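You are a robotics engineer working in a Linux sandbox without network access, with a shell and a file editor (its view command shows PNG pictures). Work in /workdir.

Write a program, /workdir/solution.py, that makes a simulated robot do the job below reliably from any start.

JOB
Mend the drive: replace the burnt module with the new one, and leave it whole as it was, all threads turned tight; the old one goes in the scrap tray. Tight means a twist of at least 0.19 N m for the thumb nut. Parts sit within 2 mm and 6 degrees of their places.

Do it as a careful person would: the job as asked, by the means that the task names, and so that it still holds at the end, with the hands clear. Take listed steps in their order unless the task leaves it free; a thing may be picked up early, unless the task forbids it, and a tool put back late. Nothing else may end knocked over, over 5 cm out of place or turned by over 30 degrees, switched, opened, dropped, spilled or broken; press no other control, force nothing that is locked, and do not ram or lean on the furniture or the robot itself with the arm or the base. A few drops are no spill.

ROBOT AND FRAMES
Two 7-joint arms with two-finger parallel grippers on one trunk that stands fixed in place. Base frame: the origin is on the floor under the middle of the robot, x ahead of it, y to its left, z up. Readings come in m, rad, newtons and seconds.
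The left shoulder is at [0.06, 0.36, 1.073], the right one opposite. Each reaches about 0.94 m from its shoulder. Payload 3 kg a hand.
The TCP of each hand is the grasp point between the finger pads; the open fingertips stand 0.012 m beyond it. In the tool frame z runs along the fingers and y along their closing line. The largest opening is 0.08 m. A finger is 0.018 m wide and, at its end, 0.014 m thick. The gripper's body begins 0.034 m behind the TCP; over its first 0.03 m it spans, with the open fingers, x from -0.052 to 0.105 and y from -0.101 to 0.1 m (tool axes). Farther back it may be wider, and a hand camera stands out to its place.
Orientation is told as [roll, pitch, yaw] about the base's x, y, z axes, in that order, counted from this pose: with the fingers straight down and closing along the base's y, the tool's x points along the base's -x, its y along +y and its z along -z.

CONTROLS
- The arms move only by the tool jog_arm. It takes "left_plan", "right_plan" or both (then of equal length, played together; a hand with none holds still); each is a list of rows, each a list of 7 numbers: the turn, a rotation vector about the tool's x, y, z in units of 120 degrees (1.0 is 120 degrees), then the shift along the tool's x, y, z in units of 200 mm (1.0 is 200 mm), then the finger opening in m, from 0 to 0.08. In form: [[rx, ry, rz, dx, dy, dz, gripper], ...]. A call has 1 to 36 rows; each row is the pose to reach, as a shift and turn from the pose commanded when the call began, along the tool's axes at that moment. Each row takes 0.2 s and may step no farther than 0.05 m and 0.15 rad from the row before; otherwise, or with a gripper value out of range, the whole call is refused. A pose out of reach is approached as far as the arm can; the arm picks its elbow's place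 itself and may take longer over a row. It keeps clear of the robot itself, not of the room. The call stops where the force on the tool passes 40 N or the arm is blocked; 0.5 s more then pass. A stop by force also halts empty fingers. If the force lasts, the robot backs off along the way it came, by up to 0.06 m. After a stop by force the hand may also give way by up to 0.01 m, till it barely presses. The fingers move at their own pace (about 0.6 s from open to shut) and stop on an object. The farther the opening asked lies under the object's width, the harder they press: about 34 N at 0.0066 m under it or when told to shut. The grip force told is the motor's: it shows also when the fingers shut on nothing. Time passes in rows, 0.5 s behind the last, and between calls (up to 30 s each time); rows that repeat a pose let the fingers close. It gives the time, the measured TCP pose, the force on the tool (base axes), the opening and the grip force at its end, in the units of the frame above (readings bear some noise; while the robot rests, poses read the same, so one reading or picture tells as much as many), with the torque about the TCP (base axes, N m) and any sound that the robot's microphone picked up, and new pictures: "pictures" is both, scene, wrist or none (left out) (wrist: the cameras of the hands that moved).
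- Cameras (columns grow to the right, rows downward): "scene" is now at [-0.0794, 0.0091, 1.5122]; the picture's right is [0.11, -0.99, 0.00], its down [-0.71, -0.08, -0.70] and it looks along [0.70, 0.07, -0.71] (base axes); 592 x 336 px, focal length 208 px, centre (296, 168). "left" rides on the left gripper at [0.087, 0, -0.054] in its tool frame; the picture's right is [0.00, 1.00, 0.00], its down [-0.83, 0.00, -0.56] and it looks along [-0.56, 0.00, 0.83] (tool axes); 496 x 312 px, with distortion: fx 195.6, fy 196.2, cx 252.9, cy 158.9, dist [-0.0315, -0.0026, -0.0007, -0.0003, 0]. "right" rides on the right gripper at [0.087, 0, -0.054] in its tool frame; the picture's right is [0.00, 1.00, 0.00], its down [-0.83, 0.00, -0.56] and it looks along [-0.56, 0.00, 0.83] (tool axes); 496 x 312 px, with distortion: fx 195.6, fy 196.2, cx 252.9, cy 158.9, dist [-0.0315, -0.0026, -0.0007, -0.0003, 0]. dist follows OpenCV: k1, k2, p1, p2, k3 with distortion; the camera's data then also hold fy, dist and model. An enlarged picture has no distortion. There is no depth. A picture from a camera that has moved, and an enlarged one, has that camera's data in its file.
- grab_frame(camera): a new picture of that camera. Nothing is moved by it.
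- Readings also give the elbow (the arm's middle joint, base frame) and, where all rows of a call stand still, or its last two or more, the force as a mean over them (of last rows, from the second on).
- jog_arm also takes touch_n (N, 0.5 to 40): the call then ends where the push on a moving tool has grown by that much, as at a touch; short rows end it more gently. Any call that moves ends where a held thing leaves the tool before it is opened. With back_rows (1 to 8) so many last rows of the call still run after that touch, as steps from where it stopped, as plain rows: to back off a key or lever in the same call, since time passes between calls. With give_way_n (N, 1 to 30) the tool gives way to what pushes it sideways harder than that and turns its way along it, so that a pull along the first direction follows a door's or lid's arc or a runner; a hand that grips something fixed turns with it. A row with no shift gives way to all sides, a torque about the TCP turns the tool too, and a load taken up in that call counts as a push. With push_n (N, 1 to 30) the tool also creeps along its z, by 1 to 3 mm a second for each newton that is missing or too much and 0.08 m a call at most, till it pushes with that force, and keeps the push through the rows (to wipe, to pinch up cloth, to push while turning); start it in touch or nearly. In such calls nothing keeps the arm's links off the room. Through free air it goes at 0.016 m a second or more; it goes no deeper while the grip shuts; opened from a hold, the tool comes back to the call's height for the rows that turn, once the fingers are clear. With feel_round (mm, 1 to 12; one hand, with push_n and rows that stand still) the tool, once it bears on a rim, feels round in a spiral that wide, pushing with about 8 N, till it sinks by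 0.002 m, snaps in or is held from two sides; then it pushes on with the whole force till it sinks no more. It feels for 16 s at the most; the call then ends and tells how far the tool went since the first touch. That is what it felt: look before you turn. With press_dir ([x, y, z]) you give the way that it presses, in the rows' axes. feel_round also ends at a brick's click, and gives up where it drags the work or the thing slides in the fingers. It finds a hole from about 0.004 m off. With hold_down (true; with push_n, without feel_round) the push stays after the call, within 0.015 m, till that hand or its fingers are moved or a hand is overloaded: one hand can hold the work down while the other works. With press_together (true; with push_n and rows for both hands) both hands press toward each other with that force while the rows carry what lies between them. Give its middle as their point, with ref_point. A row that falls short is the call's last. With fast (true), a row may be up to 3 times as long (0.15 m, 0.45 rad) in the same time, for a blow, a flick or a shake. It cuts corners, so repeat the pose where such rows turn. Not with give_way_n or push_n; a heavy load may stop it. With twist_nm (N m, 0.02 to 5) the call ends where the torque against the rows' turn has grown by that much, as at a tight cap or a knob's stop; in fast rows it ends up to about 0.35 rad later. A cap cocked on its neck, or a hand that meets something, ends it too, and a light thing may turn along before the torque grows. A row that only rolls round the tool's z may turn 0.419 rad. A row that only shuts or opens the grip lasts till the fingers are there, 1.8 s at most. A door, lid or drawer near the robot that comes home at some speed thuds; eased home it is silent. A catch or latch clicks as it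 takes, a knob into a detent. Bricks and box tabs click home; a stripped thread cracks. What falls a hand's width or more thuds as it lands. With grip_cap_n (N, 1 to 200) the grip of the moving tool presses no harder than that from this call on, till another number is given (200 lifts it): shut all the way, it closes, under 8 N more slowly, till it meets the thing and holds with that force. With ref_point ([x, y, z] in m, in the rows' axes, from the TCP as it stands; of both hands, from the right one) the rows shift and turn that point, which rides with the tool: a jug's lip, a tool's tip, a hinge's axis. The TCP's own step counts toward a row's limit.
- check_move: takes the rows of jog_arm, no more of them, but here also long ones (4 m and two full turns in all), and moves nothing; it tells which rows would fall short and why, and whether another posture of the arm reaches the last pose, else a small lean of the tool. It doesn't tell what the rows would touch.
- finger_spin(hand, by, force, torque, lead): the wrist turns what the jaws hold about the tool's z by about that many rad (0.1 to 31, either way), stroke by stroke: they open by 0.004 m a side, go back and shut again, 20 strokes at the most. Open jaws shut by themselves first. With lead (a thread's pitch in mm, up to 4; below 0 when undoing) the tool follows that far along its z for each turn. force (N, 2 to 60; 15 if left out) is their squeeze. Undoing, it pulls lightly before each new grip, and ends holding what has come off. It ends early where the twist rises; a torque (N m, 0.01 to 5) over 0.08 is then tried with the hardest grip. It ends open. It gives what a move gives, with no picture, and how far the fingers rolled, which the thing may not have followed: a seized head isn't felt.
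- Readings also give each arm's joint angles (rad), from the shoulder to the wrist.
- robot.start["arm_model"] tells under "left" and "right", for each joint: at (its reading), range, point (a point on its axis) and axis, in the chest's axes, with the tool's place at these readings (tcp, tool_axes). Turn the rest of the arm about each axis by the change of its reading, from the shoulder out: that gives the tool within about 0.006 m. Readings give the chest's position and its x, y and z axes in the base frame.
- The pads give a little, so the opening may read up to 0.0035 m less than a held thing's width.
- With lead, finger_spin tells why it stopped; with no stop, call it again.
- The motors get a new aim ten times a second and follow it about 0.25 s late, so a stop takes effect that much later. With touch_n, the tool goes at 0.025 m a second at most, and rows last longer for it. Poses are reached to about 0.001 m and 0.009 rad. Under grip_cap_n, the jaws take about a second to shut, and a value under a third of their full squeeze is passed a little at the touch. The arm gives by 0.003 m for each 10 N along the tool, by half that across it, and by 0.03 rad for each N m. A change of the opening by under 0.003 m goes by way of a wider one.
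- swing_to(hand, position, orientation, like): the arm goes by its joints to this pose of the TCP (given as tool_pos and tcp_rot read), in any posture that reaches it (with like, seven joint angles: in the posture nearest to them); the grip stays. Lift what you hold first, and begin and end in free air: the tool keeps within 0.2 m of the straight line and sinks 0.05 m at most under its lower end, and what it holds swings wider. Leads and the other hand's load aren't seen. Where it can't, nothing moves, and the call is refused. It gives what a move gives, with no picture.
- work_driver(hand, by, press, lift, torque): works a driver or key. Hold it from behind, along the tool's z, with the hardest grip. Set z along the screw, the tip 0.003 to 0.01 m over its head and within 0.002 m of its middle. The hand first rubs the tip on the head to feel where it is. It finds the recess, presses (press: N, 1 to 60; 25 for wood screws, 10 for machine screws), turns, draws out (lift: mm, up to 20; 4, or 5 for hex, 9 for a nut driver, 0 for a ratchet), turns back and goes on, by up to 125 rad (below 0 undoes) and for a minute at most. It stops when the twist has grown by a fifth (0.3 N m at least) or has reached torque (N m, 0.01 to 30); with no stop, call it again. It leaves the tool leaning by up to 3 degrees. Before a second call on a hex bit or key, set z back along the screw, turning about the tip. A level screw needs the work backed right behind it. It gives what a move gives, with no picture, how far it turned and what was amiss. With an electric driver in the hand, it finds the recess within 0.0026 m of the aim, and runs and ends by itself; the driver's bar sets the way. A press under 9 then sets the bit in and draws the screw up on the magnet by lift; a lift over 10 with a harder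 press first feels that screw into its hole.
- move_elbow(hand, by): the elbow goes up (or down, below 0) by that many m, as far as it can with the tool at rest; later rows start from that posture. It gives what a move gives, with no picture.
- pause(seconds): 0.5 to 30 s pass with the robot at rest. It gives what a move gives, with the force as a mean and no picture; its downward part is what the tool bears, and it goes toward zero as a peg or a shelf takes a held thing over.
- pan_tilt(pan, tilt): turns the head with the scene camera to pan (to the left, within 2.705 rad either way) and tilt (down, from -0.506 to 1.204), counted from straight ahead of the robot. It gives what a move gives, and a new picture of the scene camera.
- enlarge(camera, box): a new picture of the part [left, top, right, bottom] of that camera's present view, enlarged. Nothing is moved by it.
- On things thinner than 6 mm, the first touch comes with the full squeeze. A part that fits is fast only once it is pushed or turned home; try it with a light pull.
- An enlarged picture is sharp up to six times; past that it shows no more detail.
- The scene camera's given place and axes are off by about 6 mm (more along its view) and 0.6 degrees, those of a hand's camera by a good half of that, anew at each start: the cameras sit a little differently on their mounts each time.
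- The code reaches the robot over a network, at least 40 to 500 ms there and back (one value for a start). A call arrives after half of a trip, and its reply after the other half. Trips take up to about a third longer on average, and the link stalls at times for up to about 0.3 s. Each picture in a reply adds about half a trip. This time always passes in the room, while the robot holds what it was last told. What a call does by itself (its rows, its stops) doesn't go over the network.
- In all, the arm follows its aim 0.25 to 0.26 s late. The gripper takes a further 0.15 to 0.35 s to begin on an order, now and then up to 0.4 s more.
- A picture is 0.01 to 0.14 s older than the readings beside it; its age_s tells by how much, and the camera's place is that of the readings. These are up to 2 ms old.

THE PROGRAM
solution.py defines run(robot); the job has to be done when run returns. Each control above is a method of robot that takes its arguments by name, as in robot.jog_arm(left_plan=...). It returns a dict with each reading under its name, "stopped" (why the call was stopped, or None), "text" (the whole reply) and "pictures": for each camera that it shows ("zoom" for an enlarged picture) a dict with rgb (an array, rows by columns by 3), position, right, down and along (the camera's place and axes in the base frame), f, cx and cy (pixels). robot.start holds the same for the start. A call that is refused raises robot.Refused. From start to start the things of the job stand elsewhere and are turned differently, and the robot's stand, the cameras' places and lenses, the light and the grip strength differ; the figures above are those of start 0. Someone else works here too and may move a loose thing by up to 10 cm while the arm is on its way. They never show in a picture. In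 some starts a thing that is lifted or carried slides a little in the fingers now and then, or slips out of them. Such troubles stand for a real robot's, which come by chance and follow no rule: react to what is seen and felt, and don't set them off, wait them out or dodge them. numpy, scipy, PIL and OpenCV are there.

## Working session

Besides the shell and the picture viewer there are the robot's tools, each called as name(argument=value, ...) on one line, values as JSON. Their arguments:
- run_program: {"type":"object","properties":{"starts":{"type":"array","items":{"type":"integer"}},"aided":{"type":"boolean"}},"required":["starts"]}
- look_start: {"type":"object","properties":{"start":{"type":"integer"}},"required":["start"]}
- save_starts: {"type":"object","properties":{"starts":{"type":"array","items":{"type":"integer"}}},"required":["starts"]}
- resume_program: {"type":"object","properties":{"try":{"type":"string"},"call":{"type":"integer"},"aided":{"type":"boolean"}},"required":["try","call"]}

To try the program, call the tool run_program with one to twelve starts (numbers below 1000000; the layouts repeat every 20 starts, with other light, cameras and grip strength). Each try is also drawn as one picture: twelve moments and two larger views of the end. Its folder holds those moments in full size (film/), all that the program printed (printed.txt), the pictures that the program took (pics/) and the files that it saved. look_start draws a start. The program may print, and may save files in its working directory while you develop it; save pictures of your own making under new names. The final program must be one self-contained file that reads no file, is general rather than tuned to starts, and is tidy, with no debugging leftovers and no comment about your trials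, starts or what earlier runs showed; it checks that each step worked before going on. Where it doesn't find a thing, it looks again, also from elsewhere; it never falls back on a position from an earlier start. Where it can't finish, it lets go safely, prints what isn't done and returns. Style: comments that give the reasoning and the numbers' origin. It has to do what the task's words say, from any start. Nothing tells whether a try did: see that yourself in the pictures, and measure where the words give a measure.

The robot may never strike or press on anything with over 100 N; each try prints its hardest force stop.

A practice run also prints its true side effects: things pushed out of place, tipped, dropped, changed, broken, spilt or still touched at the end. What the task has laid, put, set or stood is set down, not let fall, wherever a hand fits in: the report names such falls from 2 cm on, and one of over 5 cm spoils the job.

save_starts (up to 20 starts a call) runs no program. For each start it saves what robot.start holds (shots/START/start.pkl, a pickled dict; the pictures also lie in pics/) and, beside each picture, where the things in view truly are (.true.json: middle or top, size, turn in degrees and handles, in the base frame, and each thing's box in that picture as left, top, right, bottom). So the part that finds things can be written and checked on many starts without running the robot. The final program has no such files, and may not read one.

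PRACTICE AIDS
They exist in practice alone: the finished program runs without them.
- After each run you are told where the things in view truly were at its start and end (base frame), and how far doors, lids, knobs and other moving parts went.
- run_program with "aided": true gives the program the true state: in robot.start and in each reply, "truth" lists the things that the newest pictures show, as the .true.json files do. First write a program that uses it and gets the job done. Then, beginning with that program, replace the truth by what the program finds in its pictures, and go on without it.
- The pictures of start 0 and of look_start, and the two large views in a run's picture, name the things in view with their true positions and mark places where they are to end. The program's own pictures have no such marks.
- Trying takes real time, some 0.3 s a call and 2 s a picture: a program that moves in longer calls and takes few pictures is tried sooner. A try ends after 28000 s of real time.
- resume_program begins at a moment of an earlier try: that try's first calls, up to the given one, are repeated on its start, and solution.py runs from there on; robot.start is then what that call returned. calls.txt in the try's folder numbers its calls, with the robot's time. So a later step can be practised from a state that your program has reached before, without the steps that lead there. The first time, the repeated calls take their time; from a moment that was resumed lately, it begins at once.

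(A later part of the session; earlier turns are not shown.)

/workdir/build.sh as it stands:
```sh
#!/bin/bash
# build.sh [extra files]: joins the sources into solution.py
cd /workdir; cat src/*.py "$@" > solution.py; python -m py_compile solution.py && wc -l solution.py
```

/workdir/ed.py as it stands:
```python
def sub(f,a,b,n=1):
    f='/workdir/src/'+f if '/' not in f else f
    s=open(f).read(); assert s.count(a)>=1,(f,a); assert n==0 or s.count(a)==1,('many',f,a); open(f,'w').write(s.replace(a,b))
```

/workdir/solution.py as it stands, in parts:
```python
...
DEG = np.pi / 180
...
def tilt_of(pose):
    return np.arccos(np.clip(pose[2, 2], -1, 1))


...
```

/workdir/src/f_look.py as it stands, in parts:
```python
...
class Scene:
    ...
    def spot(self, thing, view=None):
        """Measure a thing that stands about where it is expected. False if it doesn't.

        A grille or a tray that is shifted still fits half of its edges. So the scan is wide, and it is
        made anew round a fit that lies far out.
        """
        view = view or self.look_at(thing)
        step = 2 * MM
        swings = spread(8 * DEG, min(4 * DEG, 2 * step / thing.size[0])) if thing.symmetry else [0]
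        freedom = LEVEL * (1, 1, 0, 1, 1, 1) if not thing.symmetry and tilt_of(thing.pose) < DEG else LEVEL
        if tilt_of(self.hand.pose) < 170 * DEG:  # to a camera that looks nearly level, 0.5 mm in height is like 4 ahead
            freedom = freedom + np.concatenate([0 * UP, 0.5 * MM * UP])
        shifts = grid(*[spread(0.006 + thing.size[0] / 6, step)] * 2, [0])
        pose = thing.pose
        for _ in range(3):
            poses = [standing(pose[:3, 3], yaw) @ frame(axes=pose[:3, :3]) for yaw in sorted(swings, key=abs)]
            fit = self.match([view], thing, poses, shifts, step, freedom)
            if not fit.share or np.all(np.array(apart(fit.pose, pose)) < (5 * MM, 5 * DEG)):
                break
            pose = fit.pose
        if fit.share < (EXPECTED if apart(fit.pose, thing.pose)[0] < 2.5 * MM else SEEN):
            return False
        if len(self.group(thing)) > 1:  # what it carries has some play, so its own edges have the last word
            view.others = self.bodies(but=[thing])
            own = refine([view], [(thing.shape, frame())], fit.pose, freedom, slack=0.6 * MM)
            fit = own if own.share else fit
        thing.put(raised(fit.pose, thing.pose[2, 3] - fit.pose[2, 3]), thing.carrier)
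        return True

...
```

```bash
cd /workdir; head -340 src/g_job.py
```

```text
# ---------------------------------------------------------------- the job

STROKE = 2 * WRIST_PLAY + 0.012  # three quarters of a turn, so that the pads meet flats again
PITCH = 1 * MM  # of the studs' thread
THREAD = 6.0  # turns from where a nut takes to where it meets the guard, 6 mm lower
NUT_OPEN = 0.035
NUT_HOLD = 0.0205  # a light hold for running the nut, which lets it find its own axis
TIGHT = 0.42  # N m: 0.19 is asked; rubbing and the readings' noise may make up another 0.2
BEAR_DOWN = 4.5 * MM  # some 10 N on the nut; under its own 13 N alone the drive would turn along


class Job(Scene):
    """The steps of the job. Each can be begun anew after a Trouble, from whatever state that left."""

    def __init__(self, robot):
        super().__init__(robot)
        self.dragged = np.zeros(3)  # how far the drive was slid
        self.tried = []  # tool poses of the grips tried on fallen parts
        self.turns = dict.fromkeys(self.nuts, 0.0)  # how far each nut has been screwed on again

    # ------------------------------------------------------------ first look

    def find_bench(self):
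        """Find the mat with the head's camera. Returns its near part's middle and the heading across it."""
        picture = self.robot.start["pictures"]["scene"]
        for pan in (0.2, -0.3, 0.7, None):
            if self.bench.see_mat([View(picture, frame())]):
                near = self.bench.places[self.bench.mat & (length(self.bench.places[..., :2] - SHOULDER) < REACH)]
                if len(near):
                    sides = np.diff(self.bench.corners[:3], axis=0)
                    across = sides[np.argmin(length(sides))]
                    return near.mean(0), wrap(np.arctan2(across[1], across[0]), np.pi)
            if pan is not None:
                picture = self.robot.pan_tilt(pan=pan, tilt=0.8)["pictures"]["scene"]
        raise Trouble("the bench isn't found")

    def survey(self):
        """Look over the bench from high up until the drive, the tray and the new module are found."""
        middle, yaw = self.find_bench()
        wanted, views = (*self.supports, self.new), []
        for thing in wanted:
            thing.put(None)
        for ahead, aside, swing in ((-0.09, 0.14, 0), (-0.09, -0.12, 0), (-0.02, 0, 0.8), (-0.02, 0, -0.8), (0, -0.2, 0)):
            place = carry(standing(middle, yaw), (ahead, aside, 0.31))  # the leaflets are 0.27 m high
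            self.go(raised(self.hand.pose, max(0, place[2] - self.hand.pose[2, 3])),
                    tool(within_reach(place), yaw + swing), opening=WIDE)
            if not views:
                view = self.look()
                green = view.coloured("green") > 0
                if green.mean() > 0.05:
                    self.balance = MAT_RGB / np.median(view.rgb[green] * 255, 0)
            views.append(self.look())
            if len(views) < 2 or not self.bench.see_mat(views):
                continue
            for thing in wanted:
                fit = max((fit for view in views for fit in self.search(view, thing)), key=evidence, default=NO_FIT)
                if fit.share >= GLIMPSED:
                    thing.put(self.turned_as_before(thing, fit.pose))
            if all(thing.local is not None for thing in wanted if thing is not self.plate):
                return views
        raise Trouble("not found: " + ", ".join(thing.name for thing in wanted if thing.local is None))

    def calibrate(self, wide):
        """Fit the camera's mount and the drive's pose together, in pictures from all round the drive.

        Turning the hand tells the mount's shift from the drive's; moving it does so for their headings.
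        """
        views = []
        for wrist, aside, height in ((0.4, 0.03, 0.16), (-1.3, -0.03, 0.14), (-3.0, 0.02, 0.15)):
            heading = standing(self.drive.pose[:3, 3], bearing(self.drive.middle) + wrist)
            self.travel(tool(within_reach(carry(heading, (0, aside, height))), yaw_of(heading)))
            views.append(self.look_at(self.drive, 0.02))
        parts = [(member.shape, frame() if member is self.drive else member.local) for member in self.group(self.drive)]
        fits = [self.match([view], self.drive, [self.drive.pose], grid(*[spread(0.016, 0.002)] * 3), 2 * MM,
                           np.array([0.01, 0.01, 0.03, 3 * MM, 3 * MM, 3 * MM])) for view in views]
        if min(fit.share for fit in fits) < SEEN:
            raise Trouble("the drive isn't where it was seen")
        # Each picture alone puts the drive a little elsewhere: by the mount's shift, turned with the hand.
        rows = np.vstack([np.hstack([np.eye(3)[:, :2], -view.pose[:3, :3]]) for view in views])
        seen = np.concatenate([fit.pose[:3, 3] - self.drive.pose[:3, 3] for fit in fits])
        solved = np.linalg.lstsq(rows, seen, rcond=None)[0]
        pose = standing(self.drive.pose[:3, 3] + (*solved[:2], 0), yaw_of(fits[0].pose))
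        for group in (views, views + wide):
            mount = self.mount @ frame(solved[2:]) if group is views else views[0].mount
            for view in group:
                view.mount, view.others = mount, []
            pose = refine(group, parts, pose, LEVEL, slack=2 * MM, mount_freedom=MOUNT).pose
        if any(refine([view], parts, pose, 0 * LEVEL).share < 0.85 * fit.share for view, fit in zip(views, fits)):
            raise Trouble("the pictures of the drive don't agree")
        self.mount = views[0].mount
        self.drive.put(pose)
        return views

    def get_bearings(self):
        Hand(self.robot, "right").move(tool((0.35, -0.40, 1.15), 0))  # out of the left arm's way
        wide = self.survey()
        close = self.calibrate(wide)
        for thing in (self.tray, self.plate, self.new):
            for view in wide:
                self.notice(thing, view)
        self.bench.see_mat(wide + close)
        self.bench.see_strangers(wide + close, self.bodies())

    # ------------------------------------------------------------ taking and setting down

    def find_drive(self, view=None):
        """Measure the drive from where the hand is. False if it had to be searched for."""
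        if self.spot(self.drive, view):
            return True
        self.seek(self.drive)
        return False

    def locate(self, thing, goal):
        """Measure a part from right above it, or search for it."""
        for _ in range(3):
            if thing.lost:
                break
            self.hover(thing, yaw_of(thing.pose @ self.best_grip(thing, goal)))
            view = self.look_at(thing.carrier or thing)
            if thing.carrier is not self.drive or self.find_drive(view):
                expected = thing.pose
                if not self.spot(thing, view):
                    break
                if apart(expected, thing.pose)[0] < 5 * MM:  # else the picture may have cut it off
                    return
        self.seek(thing)

    def is_on_drive(self, thing):
        return np.all(np.abs(carry(inv(self.drive.pose), thing.middle)[:2]) < self.drive.size[:2] / 2 + 0.01)

    def is_on_stud(self, nut):
        x, y, z = carry(inv(self.drive.pose @ nut.seat), nut.pose[:3, 3])
        return np.hypot(x, y) < 2.5 * MM and -2 * MM < z < 9 * MM and tilt_of(nut.pose) < 10 * DEG

    def way_out(self, thing, pose):
        """For a module between the studs, the level direction out to the side of the tool pose; else zero."""
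        x, y, z = carry(inv(self.drive.pose), thing.middle)
        if thing not in (self.burnt, self.new) or abs(x) > 0.012 or abs(y) > 0.025 or z > 0.045:
            return np.zeros(3)
        return self.drive.pose[:3, 1] * np.sign(carry(inv(self.drive.pose) @ pose, (0, 0, -0.05))[1])

    def best_grip(self, thing, goal):
        cloud, relief = hand_cloud(thing.width + 0.01), self.bench.relief(self.bodies(but=[thing]), 0)
        return min(thing.grips, key=lambda grip: sum(self.awkwardness(pose @ grip, cloud, relief)
                                                     for pose in (thing.pose, goal) if pose is not None))

    def loose_grip(self, thing):
        """A free grip, with its width, on a part that lies anyhow: a new one that is firm and rights the part."""
        options, relief = [], self.bench.relief([], 0)
        for grip, width, area in thing.loose_grips():
            pose, cloud = thing.pose @ grip, hand_cloud(width + 0.012)
            if self.bench.headroom(relief, carry(pose, cloud)) > 1.5 * MM:
                lever = length((carry(pose, (0, 0, 0.006)) - thing.middle)[:2])
                again = sum(np.all(np.array(apart(pose, other)) < (0.01, 20 * DEG)) for other in self.tried)
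                cost = (thing.rest(grip)[0] + 20 * MM ** 2 / area + 10 * lever + 0.1 * (np.pi - tilt_of(pose))
                        + self.awkwardness(pose, cloud, relief) + 0.6 * again)
                options.append((cost, grip, width))
        for margin in (2.5 * MM, MM, 0):
            for _, grip, width in sorted(options, key=lambda option: option[0]):
                if self.is_free(thing.pose @ grip, width + 0.012, margin):
                    self.tried.append(thing.pose @ grip)
                    return grip, width
        raise Trouble(f"there is no room for the fingers round the {thing.name}")

    def shut_on(self, thing, grip, width):
        self.hand.grip(0.0)
        if abs(self.hand.gap + 0.001 - width) > 0.003:  # the pads give about 1 mm
            raise Trouble(f"the fingers didn't close on the {thing.name}")
        self.grasped = self.hand.gap
        thing.put(self.hand.pose @ inv(grip), self.hand)

    def take(self, thing, grip, width):
        """Shut the fingers on a part with the tool at grip, and lift it clear."""
        target = thing.pose @ grip
        above = thing.shape.highest(thing.pose) + 0.019 - target[2, 3]  # the fingertips 5 mm over its top
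        out = self.way_out(thing, target)  # the fingers pass the studs by 2 mm only, so they come from the side
        self.travel(frame(0.03 * out) @ raised(target, above + 0.01), width + (0.010 if out.any() else 0.014))
        thing.lose()  # should it not end in the fingers, they may have pushed it
        self.settle(frame(0.004 * out) @ raised(target, above))
        if self.touch(target, 10, step=4 * MM) > 3 * MM:
            raise Trouble(f"the fingers met something on the way to the {thing.name}")
        if apart(self.hand.pose, target)[0] > 0.7 * MM:
            self.settle(target)
        if thing in self.nuts and tilt_of(target) > 175 * DEG and abs(thing.pose[2, 2]) > 0.98:
            self.find_flats(WRIST_MIDDLE)
        self.shut_on(thing, grip, width)
        self.lift()
        self.inspect_load()

    def pick(self, thing, goal=None):
        """Take a part from wherever it is, with a grip that also suits the goal pose.

        One that has fallen or lies far out is first stood up on the mat nearby, in up to three moves.
        Scrap is taken as it lies.
        """
        for _ in range(5):
            self.locate(thing, goal)
            if thing in self.nuts and self.is_on_stud(thing):  # the thread may have taken it, so it has to be turned
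                thing.put(thing.pose, self.drive)
                self.turns[thing] = 0.0
                raise Trouble(f"the {thing.name} has dropped onto its stud")
            grip = self.best_grip(thing, goal)
            is_handy = tilt_of(thing.pose) < 4 * DEG and stretch_of(thing.pose @ grip) < STRETCHED
            if thing.carrier is self.drive or (is_handy and self.is_free(thing.pose @ grip, thing.width + 0.01)):
                return self.take(thing, grip, thing.width)
            self.take(thing, *self.loose_grip(thing))
            if thing.is_scrap:
                return None
            self.park()
            thing.lose()  # so that it is seen from all sides again
        raise Trouble(f"the {thing.name} can't be stood up")

    def lift(self):
        """Straight up, just clear of the ground or else off the studs; a module leaves between them."""
        thing, start = self.held, self.hand.pose
        out, on_drive, height = self.way_out(thing, start), self.is_on_drive(thing), SPARE + 0.003
        if on_drive and thing not in (self.burnt, self.new):
            height += BENCH + STUD_TOP * MM - thing.shape.lowest(thing.pose)
        # The drive would come along at some 12 N. A stop or two may be only rubbing on the studs.
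        if all(self.touch(raised(start, height), 8, step=5 * MM) < -3 * MM for _ in range(3)):
            self.touch(start, 3)
            self.release(self.drive if on_drive else None)
            raise Trouble(f"the {thing.name} doesn't come free")
        if out.any():
            self.go(frame(0.01 * out) @ raised(start, height), frame(0.06 * out) @ raised(start, height), step=0.015)

    def release(self, carrier=None):
        thing, start = self.held, self.hand.pose
        thing.put(thing.pose, carrier)
        out = self.way_out(thing, start)
        self.hand.grip(min(WIDE, self.hand.gap + 0.011))
        self.go(frame(0.004 * out) @ raised(start, 0.012), frame(0.012 * out) @ raised(start, 0.03), step=0.01)

    def over(self, place):
        """The tool pose in which the load touches the place, a frame on its support."""
        grip = inv(self.held.local)
        return place @ self.held.rest(grip)[1] @ grip

    def set_down(self, place, carrier=None):
        """Lower the load until it stands on the place, and let go. The hand keeps its heading."""
        place = standing(place[:3, 3], yaw_of(self.hand.pose) - yaw_of(self.over(frame())))
        thing, target = self.held, self.over(place)
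        distance, angle = apart(self.hand.pose, raised(target, SPARE))
        if distance > 0.015 or angle > 3 * DEG:
            self.travel(raised(target, SPARE))
        if self.touch(raised(target, -4 * MM), 5) > 8 * MM:
            raise Trouble(f"something is in the way under the {thing.name}")
        settled = place @ thing.rest(inv(thing.local))[2]
        thing.put(frame((self.hand.pose - target)[:3, 3] * (1, 1, 0)) @ settled, self.hand)
        self.release(carrier)
        if tilt_of(settled) > DEG or apart(settled, self.hand.pose @ inv(target) @ place)[1] > 3 * DEG:
            thing.lose()

    def parking_place(self):
        """A place for the load on free mat nearby, with room for the hand and away from the edge."""
        thing, bench, over = self.held, self.bench, self.over(frame())
        relief, cloud = bench.relief(self.bodies(), 6 * MM), hand_cloud(min(WIDE, thing.width + 0.02))
        room = bench.distance(bench.mat & (relief < BENCH + MM))
        radius = max(thing.size[0] / 2, 0.034)  # the open fingers need that much round a small part
        is_plain = tilt_of(over) > 155 * DEG and thing.rest(inv(thing.local))[0] < 1
        wanted = radius + (0.015 if is_plain else 0.1)  # and a hand that leans, now or to right it, much more
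        cost = (length(bench.places - self.hand.pose[:3, 3] * (1, 1, 0) - UP * BENCH)
                + 6 * np.maximum(0, wanted - room) + 2 * np.maximum(0, 0.1 - bench.distance(bench.top))
                + 30 * np.maximum(0, length(bench.places[..., :2] - SHOULDER) - REACH + 0.02))
        cost = np.where(room > radius, cost + 0.5 * bench.shunned, np.inf)[::5, ::5]
        nearest = [k for k in np.argsort(cost, axis=None)[:120] if np.isfinite(cost.flat[k])]
        if not nearest:
            raise Trouble(f"there is no room to set the {thing.name} down")
        yaw = yaw_of(self.hand.pose) - yaw_of(over)
        options = [(cost.flat[k], standing(bench.places[::5, ::5].reshape(-1, 3)[k], yaw + swing))
                   for k in nearest for swing in np.arange(8) * np.pi / 4]
        return min(options, key=lambda option: option[0] + self.awkwardness(option[1] @ over, cloud, relief))[1]

    def park(self):
        place = self.parking_place()
        try:
            self.travel(raised(self.over(place), SPARE + 0.004))
            self.inspect_load()
            self.set_down(place)
        except Trouble:
            self.bench.shunned |= length(self.bench.places - place[:3, 3]) < 0.03
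            raise

    # ------------------------------------------------------------ the parts' ways

    def set_aside(self, thing):
        self.pick(thing)
        self.park()

    def scrap(self, thing):
        """Lay the burnt module flat in the middle of the tray."""
        self.pick(thing)
        for _ in range(3):
            cloud, relief = hand_cloud(thing.width + 0.012), self.bench.relief(self.bodies(), 2 * MM)
            over = self.over(frame())
            places = sorted((standing(UP * 4 * MM, yaw) for yaw in np.arange(24) * 15 * DEG),
                            key=lambda place: self.awkwardness(self.tray.pose @ place @ over, cloud, relief))
            place = next((place for place in places if self.is_free(self.tray.pose @ place @ over, self.hand.gap)), None)
            if thing.rest(inv(thing.local))[0] > 0.5:
                raise Trouble(f"the {thing.name} can't be laid flat from this grip")
            expected = self.tray.pose
            if place is not None:
                self.travel(raised(expected @ place @ over, 0.04))
            if place is None or not self.spot(self.tray):
                self.seek(self.tray)
            elif apart(expected, self.tray.pose)[0] < 0.015:
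                break
        else:
            raise Trouble("the hand doesn't get into the tray")
        self.inspect_load()
        self.set_down(self.tray.pose @ place, self.tray)
        self.locate(thing, None)
        if not self.is_in_tray(thing):
            raise Trouble(f"the {thing.name} isn't in the tray")

    def is_in_tray(self, thing):
        x, y, z = carry(inv(self.tray.pose), thing.middle)
        return abs(x) < 0.04 and abs(y) < 0.03 and z < 0.022

    def line_up(self, aim):
        """Bring the load to the tool pose aim(), as measured anew from there in pictures of load and drive."""
        for _ in range(4):
            before = aim()
            if not self.inspect_load():
                raise Trouble(f"the {self.held.name} isn't seen in the fingers")
            if not self.find_drive():
                raise Trouble("the drive was moved")
            self.settle(aim())
            if apart(before, aim())[0] < 2 * MM:
                return

    def fit(self, thing):
        """Lower a layer over the studs, or the new module into its socket."""
        is_module = thing is self.new
        self.pick(thing, self.drive.pose @ thing.seat)
        cloud, relief = hand_cloud(self.hand.gap), self.bench.relief(self.bodies(), 0)
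        seat = min((thing.seat @ turn(UP * flip) for flip in (0, np.pi)),
                   key=lambda s: self.awkwardness(self.drive.pose @ s @ inv(thing.local), cloud, relief)
                   + 0.2 * apart(s, thing.seat)[1] / np.pi)  # the same way round as it was, if the arm can
```

```bash
cd /workdir; tail -n +341 src/g_job.py
```

```text
        def seated():
            return self.drive.pose @ seat @ inv(thing.local)

        mouth = 4 * MM if is_module else STUD_TOP * MM - seat[2, 3]  # where it first meets socket or studs
        if is_module:
            self.travel(backed(seated(), 0.06, mouth + SPARE))
            self.inspect_load()
            self.check_hold()
            self.go(backed(seated(), 0.008, mouth + 0.009), step=0.015)
        else:
            self.travel(raised(seated(), mouth + SPARE + 0.002))
        for miss in ((0, 0), (0, 0), (1, 0), (-1, 0), (0, 1), (0, -1)):
            self.line_up(lambda: raised(seated(), mouth + 0.004))
            self.check_hold()
            target = frame(self.drive.pose[:3, :2] @ miss * MM) @ seated()
            self.settle(raised(target, mouth + 0.002))  # the joints stick, and a longer way down may stray
            short = self.touch(raised(target, max(mouth - 0.005, 0)), 10, step=1.5 * MM)
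            if short < 2 * MM and not is_module:
                short = self.touch(target, 12, step=4 * MM)
            if short < 2 * MM:
                self.touch(raised(target, -1.5 * MM), 6, step=MM)
                break
            self.go(raised(self.hand.pose, target[2, 3] + mouth + 0.006 - self.hand.pose[2, 3]), step=0.005)
        else:
            raise Trouble(f"the {thing.name} doesn't go down to its place")
        thing.put(self.drive.pose @ seat, self.hand)
        self.release(self.drive)
        self.check_seated(thing)

    def check_hold(self):
        """A load that has slid far is better set down and taken anew."""
        distance, angle = min((apart(inv(self.held.local), grip) for grip in self.held.grips), key=lambda gap: gap[1])
        if distance > 0.007 or angle > 8 * DEG:
            raise Trouble(f"the {self.held.name} has slid in the fingers")

    def check_seated(self, thing):
        """See that a part sits within the 2 mm and 6 degrees that are asked. If not, a look from aside decides."""
        believed = thing.local
        for swing in (0, np.copysign(0.7, WRIST_MIDDLE - self.hand.wrist)):
            self.hover(thing, yaw_of(self.hand.pose) + swing)
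            view = self.look_at(self.drive)
            if not self.find_drive(view):
                view = self.look_at(self.drive)
            thing.local = believed
            if self.spot(thing, view):
                distance, angle = apart(thing.local, thing.seat)
                if distance < 1.9 * MM and abs(wrap(angle, np.pi)) < 5 * DEG:
                    return
        raise Trouble(f"the {thing.name} isn't seen in its place")

    # ------------------------------------------------------------ the nuts

    def slide_drive(self, way):
        """Take the whole drive by its stack and slide it along the mat."""
        fan = self.layers[1]
        cloud, relief = hand_cloud(WIDE), self.bench.relief([], 0)
        grip = min((grip @ turn((0, lean, 0)) for grip in fan.grips for lean in (0, -0.17, 0.17)),
                   key=lambda grip: self.awkwardness(fan.pose @ grip, cloud, relief))
        self.hover(self.drive, yaw_of(fan.pose @ grip))
        if not self.find_drive():
            raise Trouble("the drive was moved")
        target = raised(fan.pose @ grip, 0.001)
        short = max(0, stretch_of(target) - STRETCHED)  # the wide fingers make up for what the arm lacks
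        target[:2, 3] -= short * (target[:2, 3] - SHOULDER) / length(target[:2, 3] - SHOULDER)
        self.travel(raised(target, 0.04), WIDE)
        self.settle(raised(target, 0.028))
        if self.touch(target, 10, step=4 * MM) > 3 * MM:
            raise Trouble("the fingers met something on the way to the drive")
        self.hand.grip(0.0)
        start, before = self.hand.pose, self.drive.pose
        self.go(raised(start, 0.002), frame(way) @ raised(start, 0.002), frame(way) @ start, step=0.003)
        self.drive.put(frame((self.hand.pose - start)[:3, 3] * (1, 1, 0)) @ before)
        self.dragged += (self.drive.pose - before)[:3, 3]
        self.hand.grip(0.07)
        self.go(raised(self.hand.pose, 0.045), step=0.015)
        self.hover(self.drive, yaw_of(self.hand.pose))
        self.find_drive()

    def bring_within_reach(self):
        """Turning a nut needs the hand upright over it, which a stretched arm can't do."""
        far = max((carry(self.drive.pose, nut.seat[:3, 3])[:2] - SHOULDER for nut in self.nuts), key=length)
        if length(far) > REACH + 0.008:
            self.slide_drive(-np.array([*far, 0]) * (1 - (REACH - 0.002) / length(far)))

    def slide_back(self):
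        """Leave the drive within 2 cm of where it stood; the last bit may be beyond the arm."""
        if length(self.dragged) > 0.03:
            self.slide_drive(self.dragged * (0.02 / length(self.dragged) - 1))

    def nut_grip(self, nut, wrist):
        """The tool pose at the nut, on its flats, with the last joint as near to that angle as they allow."""
        yaw = bearing(nut.middle) + wrist
        return tool(carry(nut.pose, nut.grips[0][:3, 3]), yaw + wrap(yaw_of(nut.pose) - yaw, np.pi / 4))

    def find_flats(self, wrist):
        """Across its corners the nut is 1.5 mm wider, and the hold is unsteady; roll towards that wrist angle then."""
        self.hand.grip(NUT_HOLD)
        if self.hand.gap > 0.0246:
            self.hand.roll(np.copysign(np.pi / 8, wrap(wrist_of(self.hand.pose) - wrist)), NUT_OPEN)

    def straddle(self, nut, wrist):
        """Bring the open fingers round a nut on its stud. False if none is seen there from any side."""
        for heading in (wrist, WRIST_MIDDLE, 2 * WRIST_MIDDLE - wrist, wrist):
            self.bring_within_reach()
            self.travel(raised(self.nut_grip(nut, heading), 0.04), 0.06)
            view = self.look_at(self.drive)
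            if self.find_drive(view) and self.nut_height(nut, view) is not None:
                break
        else:
            nut.lose()
            return False
        target = self.nut_grip(nut, wrist)
        if heading != wrist:
            self.travel(raised(target, 0.04))
        self.go(raised(target, 0.016), opening=NUT_OPEN + 0.003)
        self.settle(raised(target, 0.016))
        if self.touch(target, 10, step=4 * MM) > 3 * MM:
            raise Trouble(f"the fingers met something on the way to the {nut.name}")
        self.settle(target)
        return True

    def unscrew(self, nut):
        """Undo a nut stroke by stroke until a light pull lifts it, and set it aside."""
        if nut.carrier is not self.drive or not self.straddle(nut, WRIST_MIDDLE - WRIST_PLAY):
            return self.set_aside(nut)
        self.find_flats(WRIST_MIDDLE - WRIST_PLAY)
        turns_left = THREAD + 0.2 - max(0, nut.local[2, 3] - nut.seat[2, 3]) / PITCH
        for stroke in range(15):
            if self.hand.roll(-STROKE, NUT_HOLD if stroke else 0.0, PITCH):  # the first one breaks it loose
                raise Trouble(f"the {nut.name} doesn't turn")
            turns_left -= STROKE / (2 * np.pi)
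            if turns_left < 0:  # a free nut may stop a pull too, as its side load on the stud falls away
                on_thread = self.hand.pose
                if any(self.touch(raised(on_thread, 6 * MM), 3.5, step=MM) > -2.5 * MM for _ in range(3)):
                    break
                self.hand.move(on_thread)
            self.hand.roll(STROKE, NUT_OPEN)
        else:
            raise Trouble(f"the {nut.name} doesn't come off")
        self.shut_on(nut, nut.grips[0], nut.width)
        self.lift()
        self.inspect_load()
        return self.park()

    def start_nut(self, nut):
        """Set a nut on its stud and turn it until the thread has taken it."""
        self.bring_within_reach()
        self.pick(nut)
        stud = nut.seat[:3, 3] * (1, 1, 0) + UP * STUD_TOP * MM

        def over_stud(height):
            tip = carry(self.drive.pose, stud) + UP * height
            upright = tool((0, 0, 0), bearing(tip) + WRIST_MIDDLE + WRIST_PLAY)
            return frame(tip - carry(upright, nut.local[:3, 3])) @ upright

        self.travel(over_stud(SPARE + 0.002))
        self.line_up(lambda: over_stud(0.004))
        if length(nut.local[:2, 3]) > 3.5 * MM or nut.local[2, 3] > 0.022 or np.pi - tilt_of(nut.local) > 4 * DEG:
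            raise Trouble(f"the {nut.name} has slid in the fingers")
        # Over the stud it sinks by 4 mm. If it bears on the tip instead, the hand feels round for the hole.
        if self.touch(over_stud(-0.006), 5, step=1.5 * MM) > 4 * MM:
            self.hand.grip(0.0, push_n=5, feel_round=3)
            self.check_load()
        if (self.hand.pose - over_stud(-0.006))[2, 3] > 4 * MM:
            raise Trouble(f"the {nut.name} doesn't go onto its stud")
        axis = [float(nut.local[0, 3]), 0.0, 0.0]
        self.turns[nut] = 0.0
        self.screw(nut, STROKE, 0.0, step=0.3, push_n=4, ref_point=axis)
        self.check_load()
        nut.put(standing([*carry(self.drive.pose, stud)[:2], nut.pose[2, 3]], yaw_of(self.hand.pose)), self.drive)
        self.hand.roll(-STROKE, NUT_OPEN, ref_point=axis)

    def screw(self, nut, angle, opening, **options):
        """Roll the hand with the nut and count how far that went. Returns why it was stopped, if so."""
        heading, wrist = yaw_of(self.hand.pose), self.hand.wrist
        stopped = self.hand.roll(angle, opening, **options)
        roughly = wrist - self.hand.wrist  # the other joints take a small part of the turn
        self.turns[nut] += (roughly + wrap(heading - yaw_of(self.hand.pose) - roughly)) / (2 * np.pi)
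        return stopped

    def screw_on(self, nut):
        """Run a nut down to just over the guard.

        The stack stands on the narrow module, so a nut that goes farther alone tips it and jams. There is
        no twist to tell of that, so the turns are counted. The pictures, good to some 0.6 mm, are too
        coarse for it, but they show if the count is out by a whole turn.
        """
        if nut.carrier is not self.drive or not self.straddle(nut, WRIST_MIDDLE + WRIST_PLAY):
            self.start_nut(nut)
        misses, stops = [], 0
        for _ in range(16):
            view = self.look_at(self.drive)
            height = self.nut_height(nut, view) if self.find_drive(view) else None
            if height is None:
                raise Trouble(f"the {nut.name} isn't seen on its stud")
            misses.append(THREAD - height / PITCH - self.turns[nut])
            if len(misses) > 2 and abs(np.median(misses[-3:])) > 1.1:
                self.turns[nut] += np.median(misses[-3:])
                misses = []
            left = (THREAD - 0.04 - self.turns[nut]) * 2 * np.pi
            if height < 1.5 * MM and (left < 0.15 or stops):
                return
            if stops > 1:
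                self.unscrew(nut)
                raise Trouble(f"the {nut.name} was cocked")
            if left < 0.15:
                continue
            target = tool(carry(nut.pose, nut.grips[0][:3, 3]), yaw_of(self.hand.pose))
            if apart(self.hand.pose, target)[0] > 0.8 * MM:
                self.go(target)
            self.hand.grip(NUT_HOLD)
            before = self.turns[nut]
            options = {"push_n": 4, "step": 0.3} if height > 5.6 * MM else {"twist_nm": 0.12, "pitch": PITCH}
            stops = stops + 1 if self.screw(nut, min(left, STROKE), NUT_HOLD, **options) else 0
            nut.put(standing(nut.pose[:3, 3], yaw_of(self.hand.pose)), self.drive)
            flats = int(8 * (self.turns[nut] - before) + 0.2)
            self.hand.roll(-flats * np.pi / 4, NUT_OPEN)
        raise Trouble(f"the {nut.name} doesn't run down")

    def wring(self):
        """Turn in small steps until the nut sets the full twist against the resting hand. False at the wrist's end.

        The twist rises by about 0.6 N m a radian. If it stays over 0.33 N m for eight steps, or the
        nut's corners begin to spread the pads, no more is to be had, and that is well over what is asked.
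        """
        twists, gap = [0.0], self.hand.gap
        while self.hand.wrist > WRIST_MIDDLE - WRIST_PLAY:
            if self.hand.roll(0.12 if len(twists) > 1 and twists[-1] < 0.22 else 0.05, 0.0, PITCH) or len(twists) > 80:
                raise Trouble("the hand can't turn the nut")
            twists.append(self.hand.twist)
            high = sum(twist > 0.33 for twist in twists)
            if high > 7 or (high > 1 and (np.mean(twists[-2:]) > TIGHT or self.hand.gap > gap + 0.5 * MM)):
                return True
        return False

    def tighten(self, nut):
        near = apart(self.hand.pose, self.nut_grip(nut, wrist_of(self.hand.pose)))[0] < 3 * MM
        if not near and not self.straddle(nut, WRIST_MIDDLE + WRIST_PLAY):
            raise Trouble(f"the {nut.name} isn't seen on its stud")
        for _ in range(3):
            self.find_flats(WRIST_MIDDLE)
            self.hand.grip(0.0)
            self.hand.advance(BEAR_DOWN)
            tight = self.wring()
            self.hand.advance(-BEAR_DOWN)
            nut.put(standing(nut.pose[:3, 3], yaw_of(self.hand.pose)), self.drive)
            if tight:
                self.hand.grip(NUT_OPEN)
                return self.go(raised(self.hand.pose, 0.03), step=0.01)
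            self.hand.roll(-STROKE, NUT_OPEN)
        raise Trouble(f"the {nut.name} doesn't get tight")

    # ------------------------------------------------------------ all of it

    def recover(self):
        """Empty the hand and get it clear, whatever it was doing."""
        self.check_load()
        if self.held:
            if self.is_on_drive(self.held) and self.held.pose[2, 3] < BENCH + STUD_TOP * MM + 0.005:
                self.lift()
            self.park()
        else:
            self.hand.grip(min(WIDE, max(self.hand.gap + 0.01, NUT_OPEN)))
            self.go(raised(self.hand.pose, 0.03), step=0.008)

    def attempt(self, action, *arguments, tries=8):
        for left in reversed(range(tries)):
            try:
                if left < tries - 1:
                    self.recover()
                return action(*arguments)
            except (Trouble, self.robot.Refused) as trouble:
                if not left:
                    raise Trouble(trouble) from trouble
                print(f"Trying again, as {trouble}.")

    def finish(self):
        """Check the whole once more. A finger may hide a nut, so there are looks from other sides."""
        self.check_seated(self.layers[-1])
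        nuts = self.nuts
        for wrist in (0, 1.5, -1.5):
            self.hover(self.drive, bearing(self.drive.middle) + WRIST_MIDDLE + wrist)
            view = self.look_at(self.drive)
            if self.find_drive(view):
                heights = [self.nut_height(nut, view) for nut in nuts]
                nuts = [nut for nut, height in zip(nuts, heights) if height is None or height > 1.5 * MM]
            if not nuts:
                return
        raise Trouble(f"the {nuts[0].name} isn't seen down on the guard")

    def withdraw(self):
        self.travel(tool(within_reach([*(self.hand.pose[:2, 3] + SHOULDER) / 2 + (0.15, 0), BENCH + 0.3]), 0), WIDE)

    def steps(self):
        return [("find the things", self.get_bearings),
                *((f"take the {nut.name} off", self.unscrew, nut) for nut in self.nuts),
                *((f"lift the {part.name} off", self.set_aside, part) for part in reversed(self.layers)),
                ("scrap the burnt module", self.scrap, self.burnt),
                *((f"fit the {part.name}", self.fit, part) for part in (self.new, *self.layers)),
                *((f"screw the {nut.name} on", self.screw_on, nut) for nut in self.nuts),
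                *((f"tighten the {nut.name}", self.tighten, nut) for nut in reversed(self.nuts)),
                ("slide the drive back", self.slide_back),
                ("check the drive", self.finish)]


def run(robot):
    job = Job(robot)
    steps = job.steps()
    try:
        while steps:
            job.attempt(*steps[0][1:])
            steps.pop(0)
    except Trouble as trouble:
        print(f"Stopped, as {trouble}. Not done: " + "; ".join(step[0] for step in steps))
    try:
        if steps:
            job.attempt(job.recover, tries=2)
        job.attempt(job.withdraw, tries=2)
    except Trouble:
        print("The hand can't be taken clear.")
    if not steps:
        print("The drive is mended, both nuts are tight and the burnt module lies in the scrap tray.")
```

```bash
cd /workdir; PYTHONPATH=. python - <<'E'
from ed import sub
sub('f_look.py', """        if tilt_of(self.hand.pose) < 170 * DEG:  # to a camera that looks nearly level, 0.5 mm in height is like 4 ahead
""", """        if tilt_of(self.hand.pose) < 170 * DEG:  # at a flat view, a small error in height would make a large one ahead
""")
E
./build.sh; grep -nE "open\(|pickle|truth|np\.load|imwrite|import |print\(" solution.py; awk 'length>130' solution.py
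```

```text
1894 solution.py
9:from collections import namedtuple
10:from functools import lru_cache
12:import cv2
13:import numpy as np
14:from scipy.spatial.transform import Rotation
1847:                print(f"Trying again, as {trouble}.")
1886:        print(f"Stopped, as {trouble}. Not done: " + "; ".join(step[0] for step in steps))
1892:        print("The hand can't be taken clear.")
1894:        print("The drive is mended, both nuts are tight and the burnt module lies in the scrap tray.")
```

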